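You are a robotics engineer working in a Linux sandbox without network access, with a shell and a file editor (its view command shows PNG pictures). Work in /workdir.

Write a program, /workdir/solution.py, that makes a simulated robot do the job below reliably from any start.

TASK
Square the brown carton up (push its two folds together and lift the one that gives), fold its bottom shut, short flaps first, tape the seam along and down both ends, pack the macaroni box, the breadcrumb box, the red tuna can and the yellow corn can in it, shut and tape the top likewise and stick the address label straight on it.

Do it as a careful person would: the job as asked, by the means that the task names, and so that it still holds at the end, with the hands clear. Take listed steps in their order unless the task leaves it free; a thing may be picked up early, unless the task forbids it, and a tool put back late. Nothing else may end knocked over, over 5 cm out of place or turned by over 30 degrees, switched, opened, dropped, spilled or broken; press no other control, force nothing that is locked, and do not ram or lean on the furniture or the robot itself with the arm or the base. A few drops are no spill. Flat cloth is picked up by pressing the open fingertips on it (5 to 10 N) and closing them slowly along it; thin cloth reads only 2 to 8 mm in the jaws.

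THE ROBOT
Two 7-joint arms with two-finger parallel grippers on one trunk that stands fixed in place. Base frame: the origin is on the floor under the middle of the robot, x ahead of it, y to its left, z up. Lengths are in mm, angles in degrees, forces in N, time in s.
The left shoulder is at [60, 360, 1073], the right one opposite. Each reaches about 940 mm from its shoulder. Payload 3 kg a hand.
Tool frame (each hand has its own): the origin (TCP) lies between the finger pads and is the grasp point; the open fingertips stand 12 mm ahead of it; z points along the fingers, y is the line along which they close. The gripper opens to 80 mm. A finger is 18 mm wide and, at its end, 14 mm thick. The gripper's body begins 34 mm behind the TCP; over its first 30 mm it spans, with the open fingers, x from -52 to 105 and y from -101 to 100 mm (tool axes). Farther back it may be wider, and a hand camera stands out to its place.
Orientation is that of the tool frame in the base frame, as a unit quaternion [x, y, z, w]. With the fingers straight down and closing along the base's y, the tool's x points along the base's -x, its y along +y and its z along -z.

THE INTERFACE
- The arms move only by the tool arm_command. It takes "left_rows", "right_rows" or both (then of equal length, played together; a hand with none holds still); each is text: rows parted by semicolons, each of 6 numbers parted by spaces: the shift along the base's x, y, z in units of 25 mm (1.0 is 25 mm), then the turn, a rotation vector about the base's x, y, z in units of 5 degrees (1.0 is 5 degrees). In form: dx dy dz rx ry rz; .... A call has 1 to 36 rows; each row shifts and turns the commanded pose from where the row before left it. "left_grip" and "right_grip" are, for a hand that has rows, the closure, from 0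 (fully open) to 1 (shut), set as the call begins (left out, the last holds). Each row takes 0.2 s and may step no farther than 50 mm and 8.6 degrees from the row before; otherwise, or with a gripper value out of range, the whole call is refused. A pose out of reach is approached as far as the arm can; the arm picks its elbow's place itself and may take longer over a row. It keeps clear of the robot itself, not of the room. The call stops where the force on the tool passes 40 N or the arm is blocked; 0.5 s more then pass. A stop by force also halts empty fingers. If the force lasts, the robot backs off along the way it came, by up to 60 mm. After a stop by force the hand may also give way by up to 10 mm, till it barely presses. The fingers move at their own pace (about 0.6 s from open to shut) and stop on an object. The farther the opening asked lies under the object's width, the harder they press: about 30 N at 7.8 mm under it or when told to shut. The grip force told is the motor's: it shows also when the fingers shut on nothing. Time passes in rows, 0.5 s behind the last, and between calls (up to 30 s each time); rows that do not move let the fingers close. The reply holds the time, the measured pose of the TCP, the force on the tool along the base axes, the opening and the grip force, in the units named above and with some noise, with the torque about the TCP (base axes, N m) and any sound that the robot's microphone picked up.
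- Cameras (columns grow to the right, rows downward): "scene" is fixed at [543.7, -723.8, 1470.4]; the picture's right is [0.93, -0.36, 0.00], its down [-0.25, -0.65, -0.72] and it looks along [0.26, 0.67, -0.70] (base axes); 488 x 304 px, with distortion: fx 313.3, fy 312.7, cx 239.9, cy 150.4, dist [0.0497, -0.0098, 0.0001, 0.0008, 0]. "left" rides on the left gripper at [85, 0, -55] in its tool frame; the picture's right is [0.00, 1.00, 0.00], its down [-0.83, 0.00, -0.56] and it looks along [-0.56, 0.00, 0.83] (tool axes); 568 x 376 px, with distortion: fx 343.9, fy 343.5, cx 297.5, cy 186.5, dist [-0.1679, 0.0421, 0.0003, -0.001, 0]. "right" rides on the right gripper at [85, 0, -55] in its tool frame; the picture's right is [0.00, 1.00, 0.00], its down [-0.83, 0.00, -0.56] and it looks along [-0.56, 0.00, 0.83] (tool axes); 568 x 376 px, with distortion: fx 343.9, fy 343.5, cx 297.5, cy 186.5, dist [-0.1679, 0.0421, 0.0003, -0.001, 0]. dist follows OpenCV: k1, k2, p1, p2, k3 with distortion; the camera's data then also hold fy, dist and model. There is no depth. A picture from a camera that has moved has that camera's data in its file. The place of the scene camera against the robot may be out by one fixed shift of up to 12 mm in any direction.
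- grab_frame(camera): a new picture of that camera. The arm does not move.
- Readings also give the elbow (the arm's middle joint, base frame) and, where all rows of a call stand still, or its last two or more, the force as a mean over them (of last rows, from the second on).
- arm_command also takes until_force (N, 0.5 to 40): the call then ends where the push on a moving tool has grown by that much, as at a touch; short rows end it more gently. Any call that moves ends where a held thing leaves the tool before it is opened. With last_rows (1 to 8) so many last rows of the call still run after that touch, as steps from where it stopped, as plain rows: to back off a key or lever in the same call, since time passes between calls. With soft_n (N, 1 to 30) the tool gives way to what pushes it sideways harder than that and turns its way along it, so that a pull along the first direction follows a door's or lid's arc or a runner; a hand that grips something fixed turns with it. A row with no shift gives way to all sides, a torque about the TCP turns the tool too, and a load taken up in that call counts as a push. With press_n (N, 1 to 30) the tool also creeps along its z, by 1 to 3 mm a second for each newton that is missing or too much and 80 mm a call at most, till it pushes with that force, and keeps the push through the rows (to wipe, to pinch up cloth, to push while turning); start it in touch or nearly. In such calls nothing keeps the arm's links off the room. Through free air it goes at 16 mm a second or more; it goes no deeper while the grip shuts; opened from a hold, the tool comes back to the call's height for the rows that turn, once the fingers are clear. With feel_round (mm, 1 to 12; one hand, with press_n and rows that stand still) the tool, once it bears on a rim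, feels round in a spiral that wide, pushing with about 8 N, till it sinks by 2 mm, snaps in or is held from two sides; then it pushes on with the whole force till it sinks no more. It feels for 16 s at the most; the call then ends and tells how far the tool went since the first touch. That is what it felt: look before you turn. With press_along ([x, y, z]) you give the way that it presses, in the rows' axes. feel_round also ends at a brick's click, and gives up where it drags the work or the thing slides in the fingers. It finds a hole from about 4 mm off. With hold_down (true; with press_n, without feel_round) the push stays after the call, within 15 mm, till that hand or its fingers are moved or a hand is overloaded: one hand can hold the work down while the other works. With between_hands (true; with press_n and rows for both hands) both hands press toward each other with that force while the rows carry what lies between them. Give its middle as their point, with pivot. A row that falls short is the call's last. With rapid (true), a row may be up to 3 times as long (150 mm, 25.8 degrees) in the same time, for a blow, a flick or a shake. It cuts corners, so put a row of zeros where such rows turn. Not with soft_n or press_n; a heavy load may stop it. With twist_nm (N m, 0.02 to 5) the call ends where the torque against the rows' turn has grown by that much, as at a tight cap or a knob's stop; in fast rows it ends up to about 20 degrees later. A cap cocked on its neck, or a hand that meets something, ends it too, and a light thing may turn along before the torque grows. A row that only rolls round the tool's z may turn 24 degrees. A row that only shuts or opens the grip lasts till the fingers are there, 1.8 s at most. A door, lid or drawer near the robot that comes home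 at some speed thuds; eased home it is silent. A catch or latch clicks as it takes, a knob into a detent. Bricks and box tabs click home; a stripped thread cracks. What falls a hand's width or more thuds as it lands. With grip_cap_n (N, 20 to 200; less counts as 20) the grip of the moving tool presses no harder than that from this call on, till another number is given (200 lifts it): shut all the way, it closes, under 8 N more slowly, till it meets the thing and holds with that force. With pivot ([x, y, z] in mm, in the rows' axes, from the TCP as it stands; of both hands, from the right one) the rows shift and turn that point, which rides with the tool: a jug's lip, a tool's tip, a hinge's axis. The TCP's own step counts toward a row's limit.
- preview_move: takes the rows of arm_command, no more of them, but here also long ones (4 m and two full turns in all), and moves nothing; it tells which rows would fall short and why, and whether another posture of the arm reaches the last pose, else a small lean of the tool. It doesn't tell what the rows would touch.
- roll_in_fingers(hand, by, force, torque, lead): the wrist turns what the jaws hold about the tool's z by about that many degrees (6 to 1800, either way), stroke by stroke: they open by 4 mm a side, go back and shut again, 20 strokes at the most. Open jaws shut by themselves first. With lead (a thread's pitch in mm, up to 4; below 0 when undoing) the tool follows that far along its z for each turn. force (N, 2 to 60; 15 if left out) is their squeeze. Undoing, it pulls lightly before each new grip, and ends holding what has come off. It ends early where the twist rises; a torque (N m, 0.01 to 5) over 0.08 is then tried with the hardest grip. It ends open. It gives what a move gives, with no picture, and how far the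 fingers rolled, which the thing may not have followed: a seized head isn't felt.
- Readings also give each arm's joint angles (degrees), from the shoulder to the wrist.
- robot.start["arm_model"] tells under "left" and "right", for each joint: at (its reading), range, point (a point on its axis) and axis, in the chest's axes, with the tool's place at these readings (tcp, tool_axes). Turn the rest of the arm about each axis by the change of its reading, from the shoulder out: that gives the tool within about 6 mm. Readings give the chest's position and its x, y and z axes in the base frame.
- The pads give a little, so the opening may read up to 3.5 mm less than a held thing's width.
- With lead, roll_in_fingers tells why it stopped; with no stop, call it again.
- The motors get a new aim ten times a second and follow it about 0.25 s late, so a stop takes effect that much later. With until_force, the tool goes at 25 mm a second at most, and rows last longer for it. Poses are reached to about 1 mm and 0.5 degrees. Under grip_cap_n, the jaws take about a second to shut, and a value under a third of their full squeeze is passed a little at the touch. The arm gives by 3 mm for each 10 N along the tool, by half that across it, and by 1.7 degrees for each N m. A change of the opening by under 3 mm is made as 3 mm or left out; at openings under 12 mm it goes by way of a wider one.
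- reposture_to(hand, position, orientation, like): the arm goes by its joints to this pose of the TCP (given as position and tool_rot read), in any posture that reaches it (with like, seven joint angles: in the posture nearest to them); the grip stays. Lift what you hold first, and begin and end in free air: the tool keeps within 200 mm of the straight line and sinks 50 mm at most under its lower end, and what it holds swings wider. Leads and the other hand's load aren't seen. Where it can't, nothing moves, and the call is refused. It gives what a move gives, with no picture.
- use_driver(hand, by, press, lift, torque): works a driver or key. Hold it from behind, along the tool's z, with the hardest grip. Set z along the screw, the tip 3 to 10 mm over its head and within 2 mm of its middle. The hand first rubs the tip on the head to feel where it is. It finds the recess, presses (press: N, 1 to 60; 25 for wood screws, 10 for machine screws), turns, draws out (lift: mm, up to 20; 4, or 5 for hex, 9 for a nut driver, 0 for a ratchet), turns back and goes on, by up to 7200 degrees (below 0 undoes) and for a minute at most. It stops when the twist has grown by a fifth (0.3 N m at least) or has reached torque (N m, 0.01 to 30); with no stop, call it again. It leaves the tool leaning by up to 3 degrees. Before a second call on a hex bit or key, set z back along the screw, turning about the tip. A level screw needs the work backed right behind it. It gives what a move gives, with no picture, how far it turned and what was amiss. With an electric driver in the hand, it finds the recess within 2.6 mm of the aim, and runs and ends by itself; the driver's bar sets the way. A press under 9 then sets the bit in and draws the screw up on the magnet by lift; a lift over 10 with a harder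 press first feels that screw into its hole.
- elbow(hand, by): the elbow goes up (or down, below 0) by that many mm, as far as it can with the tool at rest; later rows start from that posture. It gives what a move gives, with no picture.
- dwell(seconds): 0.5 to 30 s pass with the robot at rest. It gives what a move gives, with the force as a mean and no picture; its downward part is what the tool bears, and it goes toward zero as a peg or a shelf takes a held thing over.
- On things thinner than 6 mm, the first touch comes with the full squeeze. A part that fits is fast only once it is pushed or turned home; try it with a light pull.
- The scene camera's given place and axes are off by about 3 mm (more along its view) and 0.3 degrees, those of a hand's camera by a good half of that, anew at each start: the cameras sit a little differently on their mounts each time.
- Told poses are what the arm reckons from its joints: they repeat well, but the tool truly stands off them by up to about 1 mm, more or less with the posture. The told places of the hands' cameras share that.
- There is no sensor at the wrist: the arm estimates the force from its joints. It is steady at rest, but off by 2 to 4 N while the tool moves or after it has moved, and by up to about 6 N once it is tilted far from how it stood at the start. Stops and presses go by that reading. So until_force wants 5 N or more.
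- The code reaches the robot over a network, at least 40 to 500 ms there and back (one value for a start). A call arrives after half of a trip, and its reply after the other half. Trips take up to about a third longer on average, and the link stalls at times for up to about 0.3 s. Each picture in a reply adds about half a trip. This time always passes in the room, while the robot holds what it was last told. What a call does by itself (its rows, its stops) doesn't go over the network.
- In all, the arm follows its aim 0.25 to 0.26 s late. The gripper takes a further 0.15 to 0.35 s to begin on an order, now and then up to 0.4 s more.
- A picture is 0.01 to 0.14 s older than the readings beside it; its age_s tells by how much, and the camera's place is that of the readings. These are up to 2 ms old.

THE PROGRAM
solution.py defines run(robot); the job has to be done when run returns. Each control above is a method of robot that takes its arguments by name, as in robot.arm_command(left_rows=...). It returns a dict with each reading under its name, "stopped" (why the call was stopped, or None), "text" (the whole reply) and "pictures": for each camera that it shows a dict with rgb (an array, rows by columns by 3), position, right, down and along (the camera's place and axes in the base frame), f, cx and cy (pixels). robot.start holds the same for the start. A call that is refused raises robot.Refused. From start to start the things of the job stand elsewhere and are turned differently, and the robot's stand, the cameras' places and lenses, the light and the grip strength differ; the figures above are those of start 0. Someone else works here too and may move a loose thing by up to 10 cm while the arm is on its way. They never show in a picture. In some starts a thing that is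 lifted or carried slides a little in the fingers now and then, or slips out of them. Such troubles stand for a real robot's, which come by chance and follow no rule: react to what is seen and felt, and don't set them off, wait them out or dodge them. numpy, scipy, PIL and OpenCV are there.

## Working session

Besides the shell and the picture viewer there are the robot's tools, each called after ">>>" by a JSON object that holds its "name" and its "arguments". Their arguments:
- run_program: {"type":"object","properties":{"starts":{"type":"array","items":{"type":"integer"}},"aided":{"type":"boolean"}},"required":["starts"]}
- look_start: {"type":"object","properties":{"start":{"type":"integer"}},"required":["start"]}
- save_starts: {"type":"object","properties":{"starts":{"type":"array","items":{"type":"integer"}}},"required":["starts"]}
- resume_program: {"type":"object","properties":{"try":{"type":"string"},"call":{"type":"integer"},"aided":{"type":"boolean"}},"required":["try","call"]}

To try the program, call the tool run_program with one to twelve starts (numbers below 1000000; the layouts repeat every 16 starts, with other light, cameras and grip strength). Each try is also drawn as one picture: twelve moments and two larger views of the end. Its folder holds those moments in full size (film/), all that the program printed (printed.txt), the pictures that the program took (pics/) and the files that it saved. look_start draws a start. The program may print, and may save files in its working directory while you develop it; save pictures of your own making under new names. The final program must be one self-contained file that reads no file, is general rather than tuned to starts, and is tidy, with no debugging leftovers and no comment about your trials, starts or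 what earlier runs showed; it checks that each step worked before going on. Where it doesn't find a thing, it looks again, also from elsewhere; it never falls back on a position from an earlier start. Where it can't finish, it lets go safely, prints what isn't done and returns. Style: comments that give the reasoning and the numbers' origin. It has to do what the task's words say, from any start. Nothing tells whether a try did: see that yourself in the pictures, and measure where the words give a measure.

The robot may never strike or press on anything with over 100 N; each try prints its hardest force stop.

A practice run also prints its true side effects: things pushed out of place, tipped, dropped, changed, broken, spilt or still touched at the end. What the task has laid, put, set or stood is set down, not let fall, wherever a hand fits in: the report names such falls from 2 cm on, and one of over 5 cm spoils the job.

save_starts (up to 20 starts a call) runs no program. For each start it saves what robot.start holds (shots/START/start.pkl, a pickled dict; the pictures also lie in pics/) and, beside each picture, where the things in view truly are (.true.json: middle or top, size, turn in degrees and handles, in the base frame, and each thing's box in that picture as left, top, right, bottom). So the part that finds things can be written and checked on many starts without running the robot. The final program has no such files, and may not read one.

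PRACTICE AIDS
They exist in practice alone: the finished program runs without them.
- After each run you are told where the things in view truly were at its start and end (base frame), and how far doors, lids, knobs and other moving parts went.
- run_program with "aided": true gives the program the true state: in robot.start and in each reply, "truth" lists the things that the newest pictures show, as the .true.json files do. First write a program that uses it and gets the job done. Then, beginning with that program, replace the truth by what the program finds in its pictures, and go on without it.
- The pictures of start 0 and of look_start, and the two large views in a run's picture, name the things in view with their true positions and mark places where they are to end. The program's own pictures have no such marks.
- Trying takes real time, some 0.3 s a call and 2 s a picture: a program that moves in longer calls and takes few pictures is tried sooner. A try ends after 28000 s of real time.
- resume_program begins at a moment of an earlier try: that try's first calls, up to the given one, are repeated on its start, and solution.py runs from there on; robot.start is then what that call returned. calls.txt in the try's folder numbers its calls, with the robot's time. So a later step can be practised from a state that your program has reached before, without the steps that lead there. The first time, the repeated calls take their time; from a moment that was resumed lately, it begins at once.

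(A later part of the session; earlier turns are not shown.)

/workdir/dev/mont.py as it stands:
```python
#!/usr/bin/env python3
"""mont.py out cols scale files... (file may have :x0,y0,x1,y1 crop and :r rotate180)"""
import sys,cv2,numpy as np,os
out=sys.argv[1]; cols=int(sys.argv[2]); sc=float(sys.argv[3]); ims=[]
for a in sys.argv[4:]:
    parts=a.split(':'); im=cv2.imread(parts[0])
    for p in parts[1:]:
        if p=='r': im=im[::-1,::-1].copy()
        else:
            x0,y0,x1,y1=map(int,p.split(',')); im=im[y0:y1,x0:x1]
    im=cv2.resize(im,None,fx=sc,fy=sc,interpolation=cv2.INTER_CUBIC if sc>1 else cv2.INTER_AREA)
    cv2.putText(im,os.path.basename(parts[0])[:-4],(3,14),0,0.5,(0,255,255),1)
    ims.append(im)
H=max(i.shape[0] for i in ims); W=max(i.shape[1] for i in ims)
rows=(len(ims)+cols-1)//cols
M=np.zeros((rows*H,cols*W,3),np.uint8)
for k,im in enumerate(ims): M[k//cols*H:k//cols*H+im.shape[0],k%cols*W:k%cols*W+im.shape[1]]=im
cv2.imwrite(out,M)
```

>>> {"name": "run_program", "arguments": {"starts": [2,4,7,8,15,0], "aided": true}}

```text
start 2: the program ran to its end; ended at 868 s after 344 calls; force stops 0; side effects: none; picture: runs/039_start2/film.png
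truly, at the start (base frame, mm): brown carton middle [688.0, -141.0, 752.0], turned -74.0 degrees; macaroni box middle [721.0, 25.0, 770.0], turned 3.0 degrees; brown carton inside top [646.0, -153.0, 828.0], turned -74.0 degrees; breadcrumb box middle [924.0, -219.0, 767.0], turned 150.0 degrees; red tuna can middle [631.0, 216.0, 769.0], turned 33.0 degrees; yellow corn can middle [762.0, 115.0, 771.0], turned -27.0 degrees; address label middle [879.0, 51.0, 825.0], turned -105.0 degrees; brown carton back bottom flap middle [646.0, -310.0, 761.0], turned to 0.0 degrees (shut 90.0, open 0.0); brown carton front bottom flap middle [603.0, -166.0, 752.0], turned to 0.0 degrees (shut 90.0, open 0.0); brown carton left bottom flap middle [597.0, -131.0, 758.0], turned to 0.0 degrees (shut 90.0, open 0.0); brown carton right bottom flap middle [659.0, -342.0, 754.0], turned to -0.0 degrees (shut 90.0, open 0.0); brown carton back wall middle [731.0, -284.0, 761.0], turned to 178.0 degrees (shut 90.0, open 0.0); brown carton left wall middle [678.0, -107.0, 758.0], turned to 2.0 degrees (shut 90.0, open 0.0); brown carton right wall middle [741.0, -318.0, 754.0], turned to 2.0 degrees (shut 90.0, open 0.0); label feeder middle [904.0, 44.0, 787.0], turned -105.0 degrees; brown carton back top flap middle [816.0, -259.0, 761.0], turned to 0.0 degrees (shut 90.0, open 0.0)
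truly, at the end (base frame, mm): brown carton middle [706.0, -181.0, 802.0], turned -179.0 degrees; address label middle [700.0, -70.0, 855.0], turned -88.0 degrees; brown carton right top flap middle [628.0, -104.0, 849.0], turned to 89.9 degrees (shut 90.0, open 0.0); brown carton back top flap middle [697.0, -66.0, 853.0], turned to 90.2 degrees (shut 90.0, open 0.0); brown carton front top flap middle [706.0, -143.0, 853.0], turned to 90.2 degrees (shut 90.0, open 0.0); brown carton back wall middle [697.0, -28.0, 802.0], turned to 92.6 degrees (shut 90.0, open 0.0); brown carton right wall middle [590.0, -107.0, 802.0], turned to 87.4 degrees (shut 90.0, open 0.0); brown carton left top flap middle [775.0, -104.0, 849.0], turned to 89.9 degrees (shut 90.0, open 0.0); brown carton left wall middle [813.0, -102.0, 802.0], turned to 87.4 degrees (shut 90.0, open 0.0)
truly, parts that move: brown carton back bottom flap turns from 90 (shut) to 0 (open) degrees: 0 at the start, -61.2 to 90.3 on the way, 90 at the end; brown carton front bottom flap turns from 90 (shut) to 0 (open) degrees: 0 at the start, -62.2 to 90.3 on the way, 90 at the end; brown carton left bottom flap turns from 90 (shut) to 0 (open) degrees: 0 at the start, 0 to 123 on the way, 89.7 at the end; brown carton right bottom flap turns from 90 (shut) to 0 (open) degrees: -0 at the start, -0.6 to 124.1 on the way, 89.7 at the end; brown carton back wall turns from 90 (shut) to 0 (open) degrees: 178 at the start, 45 to 178 on the way, 92.6 at the end; brown carton left wall turns from 90 (shut) to 0 (open) degrees: 2 at the start, 2 to 135 on the way, 87.4 at the end; brown carton right wall turns from 90 (shut) to 0 (open) degrees: 2 at the start, 2 to 135 on the way, 87.4 at the end; brown carton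 back top flap turns from 90 (shut) to 0 (open) degrees: 0 at the start, -81.1 to 90.3 on the way, 90.2 at the end

start 4: the program ran to its end; ended at 20 s after 12 calls; force stops 0; side effects: none; picture: runs/039_start4/film.png
truly, at the start (base frame, mm): macaroni box middle [924.0, -263.0, 770.0], turned -142.0 degrees; brown carton inside top [678.0, -325.0, 828.0], turned -90.0 degrees; breadcrumb box middle [924.0, -450.0, 767.0], turned 175.0 degrees; red tuna can middle [765.0, -9.0, 769.0], turned 10.0 degrees; yellow corn can middle [605.0, -130.0, 771.0], turned -32.0 degrees; address label middle [848.0, -55.0, 825.0], turned -90.0 degrees; brown carton back bottom flap middle [634.0, -475.0, 761.0], turned to 0.0 degrees (shut 90.0, open 0.0); brown carton front bottom flap middle [634.0, -325.0, 752.0], turned to 0.0 degrees (shut 90.0, open 0.0); brown carton right bottom flap middle [638.0, -510.0, 754.0], turned to -0.0 degrees (shut 90.0, open 0.0); brown carton left bottom flap middle [638.0, -290.0, 758.0], turned to 0.0 degrees (shut 90.0, open 0.0); brown carton back wall middle [723.0, -475.0, 761.0], turned to 178.0 degrees (shut 90.0, open 0.0); brown carton left wall middle [723.0, -290.0, 758.0], turned to 2.0 degrees (shut 90.0, open 0.0)
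truly, at the end (base frame, mm): brown carton middle [723.0, -325.0, 752.0], turned -90.0 degrees; macaroni box middle [924.0, -263.0, 770.0], turned -142.0 degrees; brown carton inside top [678.0, -325.0, 828.0], turned -90.0 degrees; breadcrumb box middle [924.0, -450.0, 767.0], turned 175.0 degrees; red tuna can middle [765.0, -9.0, 769.0], turned 10.0 degrees; yellow corn can middle [605.0, -130.0, 771.0], turned -32.0 degrees; address label middle [848.0, -55.0, 825.0], turned -90.0 degrees; brown carton left bottom flap middle [638.0, -290.0, 758.0], turned to 0.0 degrees (shut 90.0, open 0.0); brown carton front bottom flap middle [634.0, -325.0, 752.0], turned to 0.0 degrees (shut 90.0, open 0.0); brown carton left wall middle [723.0, -290.0, 758.0], turned to 2.0 degrees (shut 90.0, open 0.0); brown carton left top flap middle [808.0, -290.0, 758.0], turned to 0.0 degrees (shut 90.0, open 0.0)
truly, parts that move: brown carton back bottom flap turns from 90 (shut) to 0 (open) degrees: 0 at the start, 0 to 0 on the way, 0 at the end; brown carton front bottom flap turns from 90 (shut) to 0 (open) degrees: 0 at the start, 0 to 0 on the way, 0 at the end; brown carton right bottom flap turns from 90 (shut) to 0 (open) degrees: -0 at the start, -0 to -0 on the way, -0 at the end; brown carton left bottom flap turns from 90 (shut) to 0 (open) degrees: 0 at the start, 0 to 0 on the way, 0 at the end; brown carton back wall turns from 90 (shut) to 0 (open) degrees: 178 at the start, 178 to 178 on the way, 178 at the end; brown carton left wall turns from 90 (shut) to 0 (open) degrees: 2 at the start, 2 to 2 on the way, 2 at the end; brown carton left top flap turns from 90 (shut) to 0 (open) degrees: 0 at the start, 0 to 0 on the way, 0 at the end; brown carton back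 top flap turns from 90 (shut) to 0 (open) degrees: 0 at the start, 0 to 0 on the way, 0 at the end
FAILED make room for the carton did not see the label

start 7: the program ran to its end; ended at 599 s after 274 calls; force stops 0; side effects: none; picture: runs/039_start7/film.png
truly, at the start (base frame, mm): brown carton middle [735.0, -298.0, 752.0], turned -92.0 degrees; macaroni box middle [924.0, -172.0, 770.0], turned -70.0 degrees; brown carton inside top [690.0, -297.0, 828.0], turned -92.0 degrees; breadcrumb box middle [925.0, -388.0, 767.0], turned 1.0 degrees; red tuna can middle [634.0, -107.0, 769.0], turned 131.0 degrees; yellow corn can middle [668.0, 37.0, 771.0], turned -89.0 degrees; address label middle [839.0, -7.0, 825.0], turned -85.0 degrees; brown carton back bottom flap middle [641.0, -445.0, 761.0], turned to 0.0 degrees (shut 90.0, open 0.0); brown carton right bottom flap middle [644.0, -480.0, 754.0], turned to -0.0 degrees (shut 90.0, open 0.0); label feeder middle [865.0, -5.0, 787.0], turned -85.0 degrees; brown carton front bottom flap middle [646.0, -295.0, 752.0], turned to 0.0 degrees (shut 90.0, open 0.0); brown carton left bottom flap middle [651.0, -260.0, 758.0], turned to 0.0 degrees (shut 90.0, open 0.0); brown carton back wall middle [730.0, -448.0, 761.0], turned to 178.0 degrees (shut 90.0, open 0.0); brown carton left wall middle [736.0, -263.0, 758.0], turned to 2.0 degrees (shut 90.0, open 0.0); brown carton back top flap middle [819.0, -451.0, 761.0], turned to 0.0 degrees (shut 90.0, open 0.0); red tape gun middle [751.0, -632.0, 779.0], turned 17.0 degrees
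truly, at the end (base frame, mm): brown carton middle [676.0, -250.0, 802.0], turned 178.0 degrees; macaroni box middle [753.0, -166.0, 777.0], turned -93.0 degrees; brown carton inside top [679.0, -174.0, 758.0], turned 178.0 degrees; breadcrumb box middle [672.0, -169.0, 771.0], turned -92.0 degrees; red tuna can middle [650.0, -27.0, 769.0], turned 161.0 degrees; yellow corn can middle [585.0, 55.0, 771.0], turned -89.0 degrees; address label middle [839.0, -7.0, 825.0], turned -85.0 degrees; brown carton right top flap middle [564.0, -169.0, 887.0], turned to -0.6 degrees (shut 90.0, open 0.0); brown carton front top flap middle [675.0, -278.0, 879.0], turned to -46.5 degrees (shut 90.0, open 0.0); brown carton back top flap middle [677.0, -69.0, 880.0], turned to -45.6 degrees (shut 90.0, open 0.0); brown carton left top flap middle [788.0, -178.0, 887.0], turned to 0.0 degrees (shut 90.0, open 0.0); brown carton right wall middle [564.0, -169.0, 802.0], turned to 87.5 degrees (shut 90.0, open 0.0); brown carton back wall middle [676.0, -97.0, 802.0], turned to 92.5 degrees (shut 90.0, open 0.0); brown carton right bottom flap middle [602.0, -169.0, 756.0], turned to 89.8 degrees (shut 90.0, open 0.0); brown carton left wall middle [788.0, -178.0, 802.0], turned to 87.5 degrees (shut 90.0, open 0.0); brown carton front bottom flap middle [678.0, -212.0, 752.0], turned to 90.1 degrees (shut 90.0, open 0.0)
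truly, parts that move: brown carton back bottom flap turns from 90 (shut) to 0 (open) degrees: 0 at the start, -62.8 to 90.3 on the way, 90.1 at the end; brown carton right bottom flap turns from 90 (shut) to 0 (open) degrees: -0 at the start, -1.4 to 128.1 on the way, 89.8 at the end; brown carton front bottom flap turns from 90 (shut) to 0 (open) degrees: 0 at the start, -63.5 to 90.3 on the way, 90.1 at the end; brown carton left bottom flap turns from 90 (shut) to 0 (open) degrees: 0 at the start, 0 to 125.9 on the way, 89.8 at the end; brown carton back wall turns from 90 (shut) to 0 (open) degrees: 178 at the start, 45 to 178 on the way, 92.5 at the end; brown carton left wall turns from 90 (shut) to 0 (open) degrees: 2 at the start, 2 to 135 on the way, 87.5 at the end; brown carton back top flap turns from 90 (shut) to 0 (open) degrees: 0 at the start, -82.3 to 1.6 on the way, -45.6 at the end; brown carton left top flap turns from 90 (shut) to 0 (open) degrees: 0 at the start, 0 to 0 on the way, 0 at the end
FAILED pack the tuna can did not see the tuna can

start 8: the program ran to its end; ended at 367 s after 214 calls; force stops 0; side effects: none; picture: runs/039_start8/film.png
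truly, at the start (base frame, mm): brown carton middle [706.0, -48.0, 752.0], turned -94.0 degrees; macaroni box middle [913.0, -88.0, 770.0], turned 174.0 degrees; brown carton inside top [661.0, -44.0, 828.0], turned -94.0 degrees; breadcrumb box middle [882.0, -182.0, 767.0], turned 9.0 degrees; red tuna can middle [649.0, 137.0, 769.0], turned 130.0 degrees; yellow corn can middle [915.0, 127.0, 771.0], turned 164.0 degrees; address label middle [756.0, 235.0, 825.0], turned -74.0 degrees; label feeder middle [781.0, 242.0, 787.0], turned -74.0 degrees; brown carton left bottom flap middle [624.0, -6.0, 758.0], turned to 0.0 degrees (shut 90.0, open 0.0); brown carton back bottom flap middle [606.0, -190.0, 761.0], turned to 0.0 degrees (shut 90.0, open 0.0); brown carton right bottom flap middle [607.0, -226.0, 754.0], turned to -0.0 degrees (shut 90.0, open 0.0); brown carton left wall middle [708.0, -13.0, 758.0], turned to 2.0 degrees (shut 90.0, open 0.0); brown carton front bottom flap middle [617.0, -41.0, 752.0], turned to 0.0 degrees (shut 90.0, open 0.0); brown carton back wall middle [694.0, -197.0, 761.0], turned to 178.0 degrees (shut 90.0, open 0.0); brown carton right wall middle [692.0, -232.0, 754.0], turned to 2.0 degrees (shut 90.0, open 0.0); brown carton left top flap middle [793.0, -19.0, 758.0], turned to 0.0 degrees (shut 90.0, open 0.0)
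truly, at the end (base frame, mm): macaroni box middle [913.0, -88.0, 770.0], turned 174.0 degrees; brown carton inside top [661.0, -44.0, 828.0], turned -94.0 degrees; breadcrumb box middle [882.0, -182.0, 767.0], turned 9.0 degrees; red tuna can middle [630.0, 240.0, 769.0], turned -110.0 degrees; yellow corn can middle [915.0, 127.0, 771.0], turned 164.0 degrees; address label middle [756.0, 235.0, 825.0], turned -74.0 degrees; brown carton left bottom flap middle [624.0, -6.0, 758.0], turned to 0.0 degrees (shut 90.0, open 0.0); brown carton right bottom flap middle [607.0, -226.0, 754.0], turned to -0.0 degrees (shut 90.0, open 0.0); brown carton front bottom flap middle [617.0, -41.0, 752.0], turned to 0.0 degrees (shut 90.0, open 0.0); brown carton back bottom flap middle [606.0, -190.0, 761.0], turned to 0.0 degrees (shut 90.0, open 0.0); brown carton right wall middle [692.0, -232.0, 754.0], turned to 2.0 degrees (shut 90.0, open 0.0); brown carton back wall middle [694.0, -197.0, 761.0], turned to 178.0 degrees (shut 90.0, open 0.0); red tape gun middle [809.0, -371.0, 779.0], turned 6.0 degrees; brown carton left wall middle [708.0, -13.0, 758.0], turned to 2.0 degrees (shut 90.0, open 0.0); brown carton right top flap middle [776.0, -239.0, 754.0], turned to -0.0 degrees (shut 90.0, open 0.0)
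truly, parts that move: brown carton left bottom flap turns from 90 (shut) to 0 (open) degrees: 0 at the start, 0 to 0 on the way, 0 at the end; brown carton back bottom flap turns from 90 (shut) to 0 (open) degrees: 0 at the start, 0 to 0 on the way, 0 at the end; brown carton right bottom flap turns from 90 (shut) to 0 (open) degrees: -0 at the start, -0 to -0 on the way, -0 at the end; brown carton left wall turns from 90 (shut) to 0 (open) degrees: 2 at the start, 2 to 2 on the way, 2 at the end; brown carton front bottom flap turns from 90 (shut) to 0 (open) degrees: 0 at the start, 0 to 0 on the way, 0 at the end; brown carton back wall turns from 90 (shut) to 0 (open) degrees: 178 at the start, 178 to 178 on the way, 178 at the end; brown carton right wall turns from 90 (shut) to 0 (open) degrees: 2 at the start, 2 to 2 on the way, 2 at the end; brown carton left top flap turns from 90 (shut) to 0 (open) degrees: 0 at the start, 0 to 0 on the way, 0 at the end
FAILED make room for the carton the things would not stay in their places

start 15: the program ran to its end; ended at 963 s after 409 calls; force stops 0; side effects: none; picture: runs/039_start15/film.png
truly, at the start (base frame, mm): brown carton middle [711.0, -248.0, 752.0], turned -105.0 degrees; macaroni box middle [895.0, -99.0, 770.0], turned -86.0 degrees; brown carton inside top [668.0, -237.0, 828.0], turned -105.0 degrees; breadcrumb box middle [905.0, -251.0, 767.0], turned -78.0 degrees; red tuna can middle [766.0, -46.0, 769.0], turned 28.0 degrees; yellow corn can middle [737.0, 47.0, 771.0], turned 3.0 degrees; address label middle [878.0, 40.0, 825.0], turned -83.0 degrees; brown carton back bottom flap middle [587.0, -370.0, 761.0], turned to 0.0 degrees (shut 90.0, open 0.0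); brown carton right bottom flap middle [582.0, -405.0, 754.0], turned to -0.0 degrees (shut 90.0, open 0.0); brown carton front bottom flap middle [625.0, -225.0, 752.0], turned to 0.0 degrees (shut 90.0, open 0.0); brown carton left bottom flap middle [638.0, -193.0, 758.0], turned to 0.0 degrees (shut 90.0, open 0.0); brown carton back wall middle [673.0, -393.0, 761.0], turned to 178.0 degrees (shut 90.0, open 0.0); brown carton left wall middle [720.0, -214.0, 758.0], turned to 2.0 degrees (shut 90.0, open 0.0); brown carton back top flap middle [759.0, -416.0, 761.0], turned to 0.0 degrees (shut 90.0, open 0.0)
truly, at the end (base frame, mm): brown carton middle [670.0, -251.0, 802.0], turned -180.0 degrees; address label middle [664.0, -139.0, 855.0], turned -90.0 degrees; brown carton right top flap middle [593.0, -173.0, 849.0], turned to 89.7 degrees (shut 90.0, open 0.0); brown carton back top flap middle [663.0, -136.0, 853.0], turned to 90.0 degrees (shut 90.0, open 0.0); brown carton front top flap middle [670.0, -213.0, 853.0], turned to 89.8 degrees (shut 90.0, open 0.0); brown carton right wall middle [555.0, -174.0, 802.0], turned to 87.4 degrees (shut 90.0, open 0.0); brown carton back wall middle [663.0, -97.0, 802.0], turned to 92.6 degrees (shut 90.0, open 0.0); brown carton left top flap middle [740.0, -176.0, 849.0], turned to 89.7 degrees (shut 90.0, open 0.0); brown carton left wall middle [778.0, -174.0, 802.0], turned to 87.4 degrees (shut 90.0, open 0.0)
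truly, parts that move: brown carton back bottom flap turns from 90 (shut) to 0 (open) degrees: 0 at the start, -62.2 to 90.3 on the way, 90 at the end; brown carton right bottom flap turns from 90 (shut) to 0 (open) degrees: -0 at the start, -1.3 to 127.5 on the way, 89.7 at the end; brown carton front bottom flap turns from 90 (shut) to 0 (open) degrees: 0 at the start, -63.3 to 90.3 on the way, 90 at the end; brown carton left bottom flap turns from 90 (shut) to 0 (open) degrees: 0 at the start, 0 to 127 on the way, 89.7 at the end; brown carton back wall turns from 90 (shut) to 0 (open) degrees: 178 at the start, 45 to 178 on the way, 92.6 at the end; brown carton left wall turns from 90 (shut) to 0 (open) degrees: 2 at the start, 2 to 135 on the way, 87.4 at the end; brown carton back top flap turns from 90 (shut) to 0 (open) degrees: 0 at the start, -82.5 to 90.3 on the way, 90 at the end; brown carton front top flap turns from 90 (shut) to 0 (open) degrees: 0 at the start, -82.3 to 90.3 on the way, 89.8 at the end

start 0: the program ran to its end; ended at 374 s after 165 calls; force stops 0; side effects: none; picture: runs/039_start0/film.png
truly, at the start (base frame, mm): brown carton middle [718.0, -132.0, 752.0], turned -92.0 degrees; macaroni box middle [911.0, -155.0, 770.0], turned 178.0 degrees; brown carton inside top [673.0, -130.0, 828.0], turned -92.0 degrees; breadcrumb box middle [900.0, -293.0, 767.0], turned -114.0 degrees; red tuna can middle [740.0, 150.0, 769.0], turned 91.0 degrees; yellow corn can middle [752.0, 65.0, 771.0], turned -135.0 degrees; address label middle [853.0, 62.0, 825.0], turned -94.0 degrees; brown carton left bottom flap middle [634.0, -93.0, 758.0], turned to 0.0 degrees (shut 90.0, open 0.0); brown carton back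 bottom flap middle [623.0, -278.0, 761.0], turned to 0.0 degrees (shut 90.0, open 0.0); brown carton front bottom flap middle [629.0, -128.0, 752.0], turned to 0.0 degrees (shut 90.0, open 0.0); brown carton right bottom flap middle [625.0, -313.0, 754.0], turned to -0.0 degrees (shut 90.0, open 0.0); brown carton left wall middle [719.0, -97.0, 758.0], turned to 2.0 degrees (shut 90.0, open 0.0); brown carton back wall middle [711.0, -282.0, 761.0], turned to 178.0 degrees (shut 90.0, open 0.0); brown carton right wall middle [710.0, -317.0, 754.0], turned to 2.0 degrees (shut 90.0, open 0.0); label feeder middle [879.0, 61.0, 787.0], turned -94.0 degrees; brown carton left top flap middle [804.0, -100.0, 758.0], turned to 0.0 degrees (shut 90.0, open 0.0)
truly, at the end (base frame, mm): brown carton middle [675.0, -171.0, 876.0], turned 0.0 degrees; macaroni box middle [829.0, -238.0, 804.0], turned -88.0 degrees; breadcrumb box middle [826.0, -238.0, 767.0], turned -90.0 degrees; address label middle [853.0, 62.0, 825.0], turned -94.0 degrees; brown carton back bottom flap middle [680.0, -48.0, 950.0], turned to 53.2 degrees (shut 90.0, open 0.0); brown carton back wall middle [680.0, -17.0, 876.0], turned to 92.4 degrees (shut 90.0, open 0.0); red tape gun middle [776.0, -467.0, 779.0], turned 14.0 degrees; brown carton left bottom flap middle [604.0, -96.0, 924.0], turned to 88.7 degrees (shut 90.0, open 0.0); brown carton right bottom flap middle [751.0, -92.0, 924.0], turned to 88.7 degrees (shut 90.0, open 0.0); brown carton front bottom flap middle [675.0, -140.0, 950.0], turned to 53.0 degrees (shut 90.0, open 0.0); brown carton left wall middle [566.0, -95.0, 876.0], turned to 87.6 degrees (shut 90.0, open 0.0); brown carton right wall middle [789.0, -93.0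, 876.0], turned to 87.6 degrees (shut 90.0, open 0.0); brown carton back top flap middle [680.0, -18.0, 788.0], turned to 1.3 degrees (shut 90.0, open 0.0); brown carton left top flap middle [565.0, -95.0, 792.0], turned to -0.6 degrees (shut 90.0, open 0.0); brown carton right top flap middle [789.0, -93.0, 792.0], turned to -0.0 degrees (shut 90.0, open 0.0); brown carton front top flap middle [675.0, -170.0, 788.0], turned to 1.2 degrees (shut 90.0, open 0.0)
truly, parts that move: brown carton left bottom flap turns from 90 (shut) to 0 (open) degrees: 0 at the start, 0 to 126.9 on the way, 88.7 at the end; brown carton back bottom flap turns from 90 (shut) to 0 (open) degrees: 0 at the start, -62.9 to 90.3 on the way, 53.2 at the end; brown carton front bottom flap turns from 90 (shut) to 0 (open) degrees: 0 at the start, -63.1 to 90.3 on the way, 53 at the end; brown carton right bottom flap turns from 90 (shut) to 0 (open) degrees: -0 at the start, -1 to 126.6 on the way, 88.7 at the end; brown carton left wall turns from 90 (shut) to 0 (open) degrees: 2 at the start, 2 to 135 on the way, 87.6 at the end; brown carton back wall turns from 90 (shut) to 0 (open) degrees: 178 at the start, 45 to 178 on the way, 92.4 at the end; brown carton right wall turns from 90 (shut) to 0 (open) degrees: 2 at the start, 2 to 135 on the way, 87.6 at the end; brown carton left top flap turns from 90 (shut) to 0 (open) degrees: 0 at the start, -0.6 to 0 on the way, -0.6 at the end
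FAILED tape the bottom the tape was not heard to tear off
```

```bash
cd /workdir && for s in 0; do grep -E "SEE|STEP|tape:" runs/039_start$s/log.txt | sed 's/ q [-0-9 ]*/ /' | cut -c1-170 | sed -n '/STEP 1 /,$p'; done; grep -o "back W [0-9]*" runs/039_start2/log.txt | uniq -c | tr '\n' ';'
```

```text
STEP 1 square the carton up
SEE tube  [671.7 -92.9 906.8] y-0.7 [-2.1] q0.94/0.98/440 ERR [-0.3 -0.4  0. ] 89.3
STEP 2 stand it bottom up
STEP 3 fold the short bottom flaps
SEE carton  [647.8 -90.  927. ] y-90.2 [-1.8  0.8 -1.4 -0.7  0.2] q0.95/0.98/375 ERR [-1.2 -0.5  0. ] -0.2
STEP 4 turn its seam toward the robot
SEE carton  [649.2 -89.  927. ] y-90.6 [-1.2  0.1 82.4 75.3  0.5] q0.97/0.99/383 ERR [ 0.2 -0.5  0. ] -0.6
SEE carton  [668.1 -91.3 927. ] y-0.3 [-1.1  0.7 78.5 78.2  2.9] q0.93/0.99/383 ERR [-0.4 -0.8  0. ] -0.3
SEE carton  [668.3 -93.3 927. ] y-3.3 [-1.   0.2 79.6 75.9  3. ] q0.94/0.99/382 ERR [-0.2 -0.8  0. ] -0.3
STEP 5 shut the bottom
SEE carton  [667.9 -94.5 927. ] y-3.2 [-32.7 -30.8  76.6  77.4   2.5] q0.95/0.98/411 ERR [-0.6 -1.5  0. ] -0.2
STEP 6 tape the bottom
SEE carton  NOT the long flaps stand at 78 and 73 degrees
SEE carton  [672.7 -95.4 927. ] y-1.2 [83.1 82.5 82.  83.9  3.4] q0.97/0.98/180 ERR [ 1.7 -0.4  0. ] -0.2
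#143 t323 r tape:1225 e0.7/0.2 685.4 -507.5 978.0 F -0.6 -0.1 0.4 T 0.05 -0.01 0.02 g79.9 
SEE gun  [ 685.  -508.3  779. ] y14.6  q0.99/1.00/142 
#145 t326 r tape:1227 e0.8/0.5 731.8 -495.6 818.6 F -0.8 0.3 -1.0 T -0.03 0.07 -0.01 g59.8 
#146 t328 r tape:1228 e0.5/0.3 731.8 -496.3 778.6 F -1.8 0.0 0.7 T 0.03 0.00 0.01 g59.8 
#147 t330 r tape:1228 e0.5/0.4 731.0 -496.4 779.1 F -1.8 1.2 1.7 T 0.10 -0.25 0.12 g22.1 
#148 t331 r tape:1230 e0.6/0.3 731.2 -496.4 928.5 F -2.1 1.1 -5.3 T -0.17 0.15 0.09 g21.8 
#149 t336 r tape:1231 e0.7/0.3 822.9 -98.2 1158.1 F 0.2 -5.1 -4.4 T 0.03 0.36 0.15 g21.8 
#150 t337 r tape:1232 e1.1/0.2 833.5 -99.1 1070.9 F 0.1 -3.1 -3.4 T 0.06 0.56 0.07 g21.8 
#151 t339 r tape:1234 e2.4/1.7 808.4 -99.3 1070.9 F 5.4 -4.6 -4.7 T 0.14 -0.51 -0.07 g22.1 
#152 t344 r tape:1235 e2.8/0.2 743.2 -97.6 1131.2 F 1.8 -4.3 2.6 T 0.27 0.31 0.26 g21.8 
#153 t346 l tape:1237 e1.4/0.6 665.1 -32.3 960.7 F 1.1 0.3 -0.1 T 0.02 -0.15 0.34 g79.9 
#154 t348 l tape:1239 e9.2/0.3 664.4 -33.2 941.0 F -1.5 2.1 18.4 T 0.02 0.25 0.50 g79.9 
#155 t353 r tape:1240 e2.3/0.7 473.7 -93.1 1103.4 F 0.7 -4.0 0.7 T 0.06 0.12 -0.02 g22.1 
#156 t360 r tape:1241 e3.5/2.1 401.3 -90.9 994.6 F -0.2 -3.6 5.5 T 0.04 -0.96 0.16 g27.5 
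#157 t363 r tape:1243 e1.6/0.3 402.8 -91.0 1208.0 F 0.7 -4.8 -5.4 T 0.16 0.56 0.21 g22.1 
#158 t368 r tape:1245 e2.0/0.1 731.1 -498.1 799.5 F -0.8 0.1 -5.2 T -0.18 0.20 -0.03 g21.8 
#159 t370 r tape:1246 e1.5/1.2 731.5 -495.9 780.5 F -1.1 -0.2 -0.2 T -0.07 -0.39 0.07 g21.8 
#160 t371 r tape:1247 e0.8/0.2 731.3 -495.9 779.7 F -0.2 -1.1 0.4 T 0.12 0.11 0.08 g59.8 
#161 t372 r tape:1248 e0.9/0.3 731.3 -495.7 929.7 F -0.3 -1.1 -0.9 T 0.15 0.18 -0.08 g59.8 
#162 t373 l tape:1249 e0.3/0.3 665.8 42.6 1000.0 F 0.2 0.6 0.2 T 0.19 -0.23 0.42 g79.9 
     19 back W 178;      2 back W 88;      2 back W 91;      2 back W 90;      4 back W 93;      2 back W 92;      6 back W 93;     32 back W 92;      7 back W 93;
```

```bash
cd /workdir && grep -E "SEE|pic" runs/039_start4/log.txt | cut -c1-150 | tail -30;  echo; W=130 dev/s 039_start7 | tail -22; echo;  W=130 dev/s 039_start8 | sed -n '28,62p'
```

```text
#2 pic left
#3 pic right
SEE flat  [ 722.6 -403.6  750. ] y-0.1  q0.99/1.00/477 ERR [-0.4 -3.6  0. ] -0.1
SEE goods maca [ 924.2 -267.1  750. ] y36.8  q1.00/1.00/58 ERR [ 0.2 -4.1  0. ] -1.2
SEE goods brea [ 922.5 -452.9  750. ] y-5.4  q0.88/1.00/72 ERR [-1.5 -2.9  0. ] -0.4
SEE goods tuna [765.  -11.9 750. ] y-25.3  q0.73/1.00/77 ERR [-0.  -2.9  0. ] 0.0
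SEE goods corn [ 604.3 -133.1  750. ] y-28.3  q1.00/1.00/103 ERR [-0.7 -3.1  0. ] 0.0
SEE gun  [ 658.6 -728.6  779. ] y9.8  q0.83/0.98/115 
SEE label  NOT did not see the label
#5 pic left
#6 pic right
SEE flat  [ 722.8 -403.4  750. ] y0.0  q0.99/1.00/935 ERR [-0.2 -3.4  0. ] 0.0
SEE goods maca [ 923.4 -266.1  750. ] y38.0  q0.99/1.00/126 ERR [-0.6 -3.1  0. ] -0.0
SEE goods brea [ 922.4 -452.3  750. ] y-5.3  q0.90/1.00/146 ERR [-1.6 -2.3  0. ] -0.3
SEE goods tuna [764.6 -11.8 750. ] y7.3  q0.84/1.00/143 ERR [-0.4 -2.8  0. ] 0.0
SEE goods corn [ 604.3 -132.8  750. ] y-25.3  q1.00/1.00/208 ERR [-0.7 -2.8  0. ] 0.0
SEE gun  [ 658.4 -728.9  779. ] y9.9  q0.89/0.99/209 
SEE label  NOT did not see the label
#8 pic left
#9 pic right
SEE flat  [ 722.8 -403.5  750. ] y-0.1  q0.98/0.99/1329 ERR [-0.2 -3.5  0. ] -0.1
SEE goods maca [ 923.3 -266.1  750. ] y38.3  q0.99/1.00/207 ERR [-0.7 -3.1  0. ] 0.3
SEE goods brea [ 922.4 -452.4  750. ] y-5.4  q0.90/1.00/176 ERR [-1.6 -2.4  0. ] -0.4
SEE goods tuna [764.4 -11.9 750. ] y-18.2  q0.87/1.00/221 ERR [-0.6 -2.9  0. ] 0.0
SEE goods corn [ 604.3 -132.8  750. ] y-24.2  q1.00/1.00/291 ERR [-0.7 -2.8  0. ] 0.0
SEE gun  [ 658.4 -728.9  779. ] y9.9  q0.89/0.99/209 
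SEE label  NOT did not see the label

#261 t586 l travel_al:836 e1.4/0 676 144 867 F 1 2 -0 g80 
#261 t586 r travel_al:836 e0.9/0 519 -514 1099 F -0 0 0 g79 
#262 pic left
SEE goods tuna NOT did not see the tuna can
#263 t590 l from_abov:784 e1.3/0 499 90 1129 F 1 0 -2 g80 
#263 t590 r from_abov:784 e1.1/0 590 -380 1131 F 0 -0 0 g79 
#264 pic left
#265 pic right
SEE goods tuna NOT did not see the tuna can
#266 t593 l from_abov:784 e0.2/0 619 0 1130 F 1 1 -3 g80 
#266 t593 r from_abov:784 e0.3/0 500 -480 1129 F 0 1 -0 g79 
#267 pic left
#268 pic right
SEE goods tuna NOT did not see the tuna can
#269 t597 l from_abov:784 e0.7/0 560 280 1130 F 1 0 -1 g80 
#269 t597 r from_abov:784 e0.7/0 600 -180 1129 F -0 -0 -0 g79 
#270 pic left
#271 pic right
SEE goods tuna NOT did not see the tuna can
1344, in pack_can
<run_path>.NotSeen: did not see the tuna can


#16 pic left
#17 pic right
SEE flat [ 699 -123 750. ] y-4 q0.96/1.00/548 
SEE goods maca [913. -90 750. ] y-6 q1.00/1.00/70 ERR [-0. -2 0. ] -0.2
SEE goods brea [ 883 -184 750. ] y9 q0.95/1.00/56 ERR [ 1 -2 0. ] 0.4
SEE goods tuna [626 239 750. ] y5 q1.00/1.00/46 ERR [-2 -0 0. ] 0.0
SEE goods corn [913 126 750. ] y11 q0.98/1.00/50 ERR [-1 -0 0. ] 0.0
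SEE gun [ 718 -399 779. ] y6 q0.94/0.99/171 ERR [ 0 -1 0. ] 0.2
SEE label [699 219 825. ] y16 q0.92/1.00/49 ERR [-1 -0 0. ] 0.1
#18 t33 l travel_al:836 e1.6/0 627 241 872 F -2 -1 2 g80 
#18 t33 r travel_al:836 e0.6/0 519 -340 1100 F 1 0 -0 g80 
#19 pic left
SEE goods tuna [628 240 750. ] y4 q1.00/1.00/88 ERR [-0 0 0. ] 0.0
#20 t36 l pick:873 e0.6/0 628 240 816 F -0 -2 1 g71 
#21 t38 l pick:874 e0.9/0 628 240 781 F 0 -2 1 g71 
#22 t40 l pick:874 e0.9/0 628 240 781 F 0 -2 0 g54 
#23 t42 l pick:875 e0.9/0 628 240 869 F -0 -0 -0 g54 
#24 pic left
#25 t45 l set_down:884 e0.9/0 629 240 806 F -0 -0 -0 g54 
#26 t47 l set_down:885 e0.8/0 628 241 781 F -0 0 -1 g54 
#27 t48 l set_down:887 e0.7/0 628 241 781 F -0 0 -0 g69 
#28 t50 l set_down:888 e1.1/0 628 241 851 F 0 0 0 g69 
#29 t53 l from_abov:784 e1.0/0 499 90 1129 F 0 -2 1 g80 
#29 t53 r from_abov:784 e0.3/0 589 -379 1129 F -1 -0 -0 g80 
#30 pic left
#31 pic right
SEE flat [ 699 -123 750. ] y-4 q0.95/1.00/548 
SEE goods maca [912 -90 750. ] y-6 q0.99/1.00/70 ERR [-0 -2 0. ] -0.3
SEE goods brea [ 882 -184 750. ] y9 q0.98/1.00/54 ERR [ 0 -2 0. ] 0.5
SEE goods tuna [626 240 750. ] y0 q1.00/1.00/44 ERR [-2 -0 0. ] 0.0
SEE goods corn [913 127 750. ] y11 q1.00/1.00/50 ERR [-1 0 0. ] 0.0
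SEE gun [ 718 -399 779. ] y6 q0.98/0.99/170 ERR [ 0 -1 0. ] 0.1
SEE label [700 219 825. ] y16 q0.96/1.00/46 ERR [-1 0 0. ] 0.1
#32 t57 l travel_al:836 e1.0/0 627 241 871 F 0 -1 1 g80 
#32 t57 r travel_al:836 e1.3/0 520 -341 1100 F 2 0 0 g80 
```

```bash
cd /workdir && grep -E "heard" runs/039_start0/log.txt | head; grep -E "heard" runs/039_start2/log.txt runs/039_start15/log.txt runs/039_start7/log.txt| sed 's/ q [-0-9 ]*/ /' | cut -c6-170; sed -n '/STEP 5 /,/STEP 6/p' runs/039_start0/log.txt | sed 's/ q [-0-9 ]*/ /' | cut -c1-130 | tail -12; sed -n '/STEP 6 /,$p' runs/039_start0/log.txt | grep TRUTH | head -2 | cut -c1-500; ls runs/039_start0/pics | tail -12
```

```text
    raise Trouble('the tape was not heard to tear off')
<run_path>.Trouble: the tape was not heard to tear off
039_start2/log.txt:#143 t349 r tape:1234 e1.8/1.9 805.7 -109.7 1070.5 F 5.1 0.5 -0.2 T -0.19 -0.85 -0.20 g22.1 heard: rip
039_start2/log.txt:#144 t354 r tape:1235 e2.4/0.2 740.8 -109.7 1130.9 F 0.3 0.3 6.6 T -0.14 0.01 -0.18 g21.9 heard: rip, rip, rip
039_start2/log.txt:#147 t364 r tape:1240 e2.4/0.7 470.8 -114.8 1104.1 F -0.8 0.2 4.3 T -0.27 -0.38 -0.36 g21.9 heard: rip, rip, rip, rip
039_start2/log.txt:#148 t371 r tape:1241 e3.3/1.7 396.2 -116.2 991.3 F -7.5 1.2 1.4 T -0.41 0.83 -0.24 g21.9 heard: rip, rip
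039_start2/log.txt:#149 t374 r tape:1243 e1.8/0.1 399.7 -115.7 1208.1 F -1.9 0.2 -2.4 T -0.18 0.15 -0.42 g21.9 heard: snap
039_start2/log.txt:#300 t753 r tape:1234 e1.7/1.9 834.3 -111.8 998.1 F 5.4 1.2 -0.4 T -0.07 -0.98 0.00 g22.4 heard: rip
039_start2/log.txt:#301 t759 r tape:1235 e1.5/0.7 769.5 -110.8 1057.2 F 0.4 0.0 2.1 T -0.05 0.00 -0.12 g21.9 heard: rip, rip
039_start2/log.txt:#302 t761 l tape:1237 e1.4/0.4 688.3 -47.5 887.8 F -0.2 -0.8 1.3 T 0.09 0.03 0.46 g79.9 heard: rip
039_start2/log.txt:#304 t768 r tape:1240 e2.1/0.5 499.4 -110.6 1030.9 F -0.4 0.9 5.5 T -0.46 -0.22 -0.25 g21.9 heard: rip, rip, rip, rip
039_start2/log.txt:#305 t775 r tape:1241 e2.8/1.5 425.7 -110.4 919.0 F -7.9 -0.4 0.5 T -0.34 0.71 -0.16 g21.9 heard: rip, rip
039_start2/log.txt:#306 t778 r tape:1243 e2.3/0.3 428.3 -111.1 1135.6 F -2.5 0.2 -1.6 T -0.13 0.37 -0.53 g21.9 heard: snap
039_start15/log.txt:#207 t446 r tape:1234 e2.8/2.2 809.4 -182.0 1070.6 F 5.4 -4.7 -3.1 T 0.02 -1.29 0.03 g21.8 heard: rip
039_start15/log.txt:#208 t451 r tape:1235 e2.0/0.4 743.7 -179.9 1130.5 F -0.3 -5.9 -0.7 T 0.04 0.07 0.32 g21.8 heard: rip, rip, rip
039_start15/log.txt:#211 t461 r tape:1240 e2.6/0.4 474.3 -175.2 1104.3 F -1.6 -5.2 1.9 T 0.08 -0.44 0.25 g21.8 heard: rip, rip, rip, rip
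039_start15/log.txt:#212 t467 r tape:1241 e2.7/1.8 399.8 -173.5 992.4 F -5.1 -3.8 -2.6 T -0.05 0.70 0.50 g21.8 heard: rip, rip
039_start15/log.txt:#213 t471 r tape:1243 e2.0/0.7 403.4 -174.3 1207.9 F -0.9 -5.8 -4.5 T 0.07 0.07 0.17 g21.8 heard: snap
039_start15/log.txt:#365 t853 r tape:1234 e2.6/2.4 796.0 -182.0 998.5 F 7.6 -4.0 -3.3 T 0.07 -1.33 0.40 g22.1 heard: rip
039_start15/log.txt:#366 t858 r tape:1235 e1.4/0.2 730.2 -180.0 1057.0 F 0.0 -4.3 -2.6 T -0.08 -0.01 0.34 g21.8 heard: rip, rip
039_start15/log.txt:#367 t861 l tape:1237 e1.0/0.6 652.0 -116.1 886.8 F -0.4 -3.0 2.6 T 0.01 -0.18 0.59 g79.8 heard: rip
039_start15/log.txt:#369 t868 r tape:1240 e1.1/0.5 461.0 -175.0 1030.2 F 0.8 -5.8 2.0 T 0.05 -0.52 0.29 g21.8 heard: rip, rip, rip, rip
039_start15/log.txt:#370 t874 r tape:1241 e2.2/1.2 387.2 -173.9 919.2 F -3.5 -4.4 -3.7 T 0.13 0.46 0.40 g21.8 heard: rip, rip
039_start15/log.txt:#371 t878 r tape:1243 e1.5/0.2 390.1 -174.1 1135.6 F -0.4 -6.8 -5.1 T 0.17 -0.05 0.19 g21.8 heard: snap
039_start7/log.txt:#169 t378 r tape:1234 e1.7/1.7 807.8 -180.0 1069.9 F 6.4 -0.4 -2.8 T -0.09 -1.01 -0.07 g22.2 heard: rip
039_start7/log.txt:#170 t383 r tape:1235 e2.7/0.2 742.9 -178.0 1131.2 F 3.0 0.2 4.0 T 0.12 0.03 0.30 g22.0 heard: rip, rip, rip
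039_start7/log.txt:#173 t393 r tape:1240 e1.9/0.8 473.4 -175.8 1103.6 F 5.3 -0.3 1.6 T 0.01 -0.29 0.39 g22.0 heard: rip, rip, rip, rip
039_start7/log.txt:#174 t400 r tape:1241 e3.0/1.7 398.7 -174.9 991.6 F -3.9 -0.4 -2.6 T -0.27 1.02 0.24 g22.2 heard: rip, rip
039_start7/log.txt:#175 t403 r tape:1243 e2.5/0.3 401.5 -175.5 1208.3 F 2.0 -0.1 -3.1 T -0.11 0.25 0.31 g22.2 heard: snap
#129 t283 r shut_long:1192 e1.0/0.2 668.1 -97.2 929.9 F -0.6 -0.5 4.2 T 0.05 0.12 0.08 g79.9 
#130 t288 l shut_long:1193 e3.7/0.3 626.8 -44.9 978.5 F -0.4 6.1 5.7 T 0.02 -0.08 0.45 g79.9 
#131 t290 r shut_long:1194 e0.3/0.2 666.7 -115.8 1062.3 F -0.1 -0.2 -0.2 T 0.19 0.08 0.02 g79.9 
#132 t293 l shut_long:1195 e7.0/0.5 625.7 -65.8 942.4 F 2.2 0.1 11.4 T -0.07 -0.09 0.24 g79.9 
#133 t295 r shut_long:1196 e1.2/0.2 729.1 -244.3 962.6 F -0.6 -2.9 -0.2 T 0.15 0.28 -0.08 g0.0 
#134 t302 r shut_long:1197 e2.7/0.2 736.3 -124.9 942.8 F -1.6 -4.3 5.6 T 0.25 0.21 -0.06 g0.0 
#135 t304 l shut_long:1198 e1.1/0.4 627.0 -26.8 994.3 F 0.6 0.3 -0.8 T 0.11 -0.26 0.20 g79.9 
#136 t306 l shut_long:1199 e1.0/0.3 597.8 -69.6 1013.3 F 0.1 0.5 -1.8 T 0.18 -0.13 0.12 g61.9 
#137 t310 l shut_long:1200 e9.7/0.4 597.1 -88.8 942.6 F -0.6 2.5 18.3 T 0.12 0.09 0.36 g61.9 
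#138 t313 r shut_long:1201 e1.3/0.3 729.7 -223.7 1021.5 F -1.0 -1.7 -1.6 T 0.35 0.31 -0.01 g0.0 
MARK s6 call 138 real 458
STEP 6 tape the bottom
   TRUTH address label [853, 62, 825] y-94 t0; back W 93@[676, -19, 876]; back b 90; back t 2; breadcrumb box [826, -238, 767] y-90 t0; brown carton [666, -172, 876] y-1 t90; front b 90; front t 1; left W 87@[559, -93, 876]; left b 90; left t -1; macaroni box [829, -238, 804] y-88 t0; red tuna can [740, 150, 769] y91 t0; right b 90; yellow corn can [584, 152, 771] y135 t0
   TRUTH address label [853, 62, 825] y-94 t0; back W 93@[676, -18, 876]; back b 90; back t 2; breadcrumb box [826, -238, 767] y-90 t0; brown carton [666, -172, 876] y-1 t90; front b 90; front t 1; left W 87@[559, -93, 876]; left b 90; left t -1; macaroni box [829, -238, 804] y-88 t0; red tuna can [740, 150, 769] y91 t0; right b 90; yellow corn can [584, 152, 771] y135 t0
172_right.json
172_right.png
174_right.json
174_right.png
176_right.json
176_right.png
198_left.json
198_left.png
199_right.json
199_right.png
200_scene.json
200_scene.png
```

```bash
cd /workdir && ls runs/039_start0/film; python3 dev/mont.py /tmp/m.png 3 0.9 runs/039_start0/pics/172_right.png runs/039_start0/pics/174_right.png runs/039_start0/pics/176_right.png runs/039_start0/pics/198_left.png runs/039_start0/pics/199_right.png runs/039_start0/pics/200_scene.png; grep -n "tape:" runs/039_start2/log.txt | head -16 | cut -c1-150;  grep -n "tape:" runs/039_start0/log.txt | head -16 | cut -c1-150
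```

```text
00_0s.png
01_16s.png
02_44s.png
03_66s.png
04_84s.png
05_113s.png
06_139s.png
07_180s.png
08_233s.png
09_280s.png
10_348s.png
11_374s.png
267:#135 t332 r tape:1225 e0.5/0.2 688.8 -521.6 978.2 F -1.2 0.4 0.0 T -0.01 -0.05 -0.01 g79.7 q -9 24 -4 98 0 60 -28 
271:#137 t335 r tape:1227 e0.5/0.2 735.4 -512.4 818.5 F 0.7 0.6 0.9 T -0.15 0.14 0.02 g59.7 q -8 44 -4 92 4 44 -29 
272:#138 t337 r tape:1228 e0.6/0.2 734.8 -512.5 779.0 F 0.1 0.6 3.4 T -0.11 0.10 0.21 g59.7 q -9 48 -4 90 4 41 -29 
273:#139 t339 r tape:1228 e0.7/0.1 734.8 -512.4 779.4 F -1.1 0.6 6.8 T 0.01 0.50 0.21 g21.9 q -9 48 -4 90 4 41 -29 
274:#140 t341 r tape:1230 e0.4/0.6 735.0 -512.4 928.9 F -0.7 0.9 -4.9 T -0.30 0.28 -0.06 g21.9 q -8 33 -5 91 2 55 -28 
275:#141 t346 r tape:1231 e0.8/0.4 821.8 -107.9 1158.2 F -2.3 1.1 -1.9 T -0.20 0.11 -0.35 g21.9 q -7 50 20 58 76 80 63 
276:#142 t347 r tape:1232 e1.7/0.2 830.4 -108.0 1071.4 F -2.3 0.4 1.4 T -0.32 0.10 -0.27 g21.9 q -6 57 19 56 75 80 63 
277:#143 t349 r tape:1234 e1.8/1.9 805.7 -109.7 1070.5 F 5.1 0.5 -0.2 T -0.19 -0.85 -0.20 g22.1 q -7 50 18 68 79 80 57 heard: rip
278:#144 t354 r tape:1235 e2.4/0.2 740.8 -109.7 1130.9 F 0.3 0.3 6.6 T -0.14 0.01 -0.18 g21.9 q -11 33 20 88 82 80 50 heard: rip, rip, rip
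279:#145 t357 l tape:1237 e1.1/0.5 659.1 -48.1 960.8 F -0.1 -1.6 2.2 T 0.24 -0.06 0.30 g79.9 q 7 34 20 100 81 48 52 
280:#146 t359 l tape:1239 e8.6/0.5 659.6 -49.2 940.4 F -3.3 -1.0 19.0 T 0.26 0.18 0.36 g79.9 q 7 37 20 99 82 48 50 
281:#147 t364 r tape:1240 e2.4/0.7 470.8 -114.8 1104.1 F -0.8 0.2 4.3 T -0.27 -0.38 -0.36 g21.9 q -16 -8 21 145 95 89 2 heard: rip, rip, rip, rip
282:#148 t371 r tape:1241 e3.3/1.7 396.2 -116.2 991.3 F -7.5 1.2 1.4 T -0.41 0.83 -0.24 g21.9 q -15 -1 22 157 95 87 -39 heard: rip, rip
283:#149 t374 r tape:1243 e1.8/0.1 399.7 -115.7 1208.1 F -1.9 0.2 -2.4 T -0.18 0.15 -0.42 g21.9 q -13 -34 17 154 98 94 29 heard: snap
284:#150 t380 r tape:1245 e1.8/0.3 734.5 -513.6 800.1 F 0.5 1.2 -3.9 T -0.22 0.45 -0.05 g21.9 q -20 46 9 91 -9 42 -20 
285:#151 t382 r tape:1246 e0.9/0.3 735.0 -511.7 779.4 F 0.7 0.2 -1.6 T -0.11 0.38 0.05 g21.9 q -20 48 8 91 -9 41 -20 stopped in row 1 (right hand): UF
269:#143 t323 r tape:1225 e0.7/0.2 685.4 -507.5 978.0 F -0.6 -0.1 0.4 T 0.05 -0.01 0.02 g79.9 q -9 23 -3 99 0 60 -27 
273:#145 t326 r tape:1227 e0.8/0.5 731.8 -495.6 818.6 F -0.8 0.3 -1.0 T -0.03 0.07 -0.01 g59.8 q -8 42 -3 93 3 43 -28 
274:#146 t328 r tape:1228 e0.5/0.3 731.8 -496.3 778.6 F -1.8 0.0 0.7 T 0.03 0.00 0.01 g59.8 q -8 47 -3 92 3 39 -28 
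275:#147 t330 r tape:1228 e0.5/0.4 731.0 -496.4 779.1 F -1.8 1.2 1.7 T 0.10 -0.25 0.12 g22.1 q -8 47 -3 93 3 39 -28 
276:#148 t331 r tape:1230 e0.6/0.3 731.2 -496.4 928.5 F -2.1 1.1 -5.3 T -0.17 0.15 0.09 g21.8 q -8 32 -3 94 2 53 -27 
277:#149 t336 r tape:1231 e0.7/0.3 822.9 -98.2 1158.1 F 0.2 -5.1 -4.4 T 0.03 0.36 0.15 g21.8 q -6 48 20 61 78 76 62 
278:#150 t337 r tape:1232 e1.1/0.2 833.5 -99.1 1070.9 F 0.1 -3.1 -3.4 T 0.06 0.56 0.07 g21.8 q -6 56 20 58 77 77 62 
279:#151 t339 r tape:1234 e2.4/1.7 808.4 -99.3 1070.9 F 5.4 -4.6 -4.7 T 0.14 -0.51 -0.07 g22.1 q -8 49 21 70 78 75 56 
280:#152 t344 r tape:1235 e2.8/0.2 743.2 -97.6 1131.2 F 1.8 -4.3 2.6 T 0.27 0.31 0.26 g21.8 q -11 32 21 89 84 76 49 
281:#153 t346 l tape:1237 e1.4/0.6 665.1 -32.3 960.7 F 1.1 0.3 -0.1 T 0.02 -0.15 0.34 g79.9 q 0 36 26 99 74 49 53 
282:#154 t348 l tape:1239 e9.2/0.3 664.4 -33.2 941.0 F -1.5 2.1 18.4 T 0.02 0.25 0.50 g79.9 q 1 39 26 98 75 49 51 
283:#155 t353 r tape:1240 e2.3/0.7 473.7 -93.1 1103.4 F 0.7 -4.0 0.7 T 0.06 0.12 -0.02 g22.1 q -14 -9 23 145 99 85 1 
284:#156 t360 r tape:1241 e3.5/2.1 401.3 -90.9 994.6 F -0.2 -3.6 5.5 T 0.04 -0.96 0.16 g27.5 q -13 -1 24 157 102 85 -43 
285:#157 t363 r tape:1243 e1.6/0.3 402.8 -91.0 1208.0 F 0.7 -4.8 -5.4 T 0.16 0.56 0.21 g22.1 q -10 -34 19 153 102 89 29 
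286:#158 t368 r tape:1245 e2.0/0.1 731.1 -498.1 799.5 F -0.8 0.1 -5.2 T -0.18 0.20 -0.03 g21.8 q -20 45 10 93 -11 41 -19 
287:#159 t370 r tape:1246 e1.5/1.2 731.5 -495.9 780.5 F -1.1 -0.2 -0.2 T -0.07 -0.39 0.07 g21.8 q -20 47 10 93 -11 38 -19 
```

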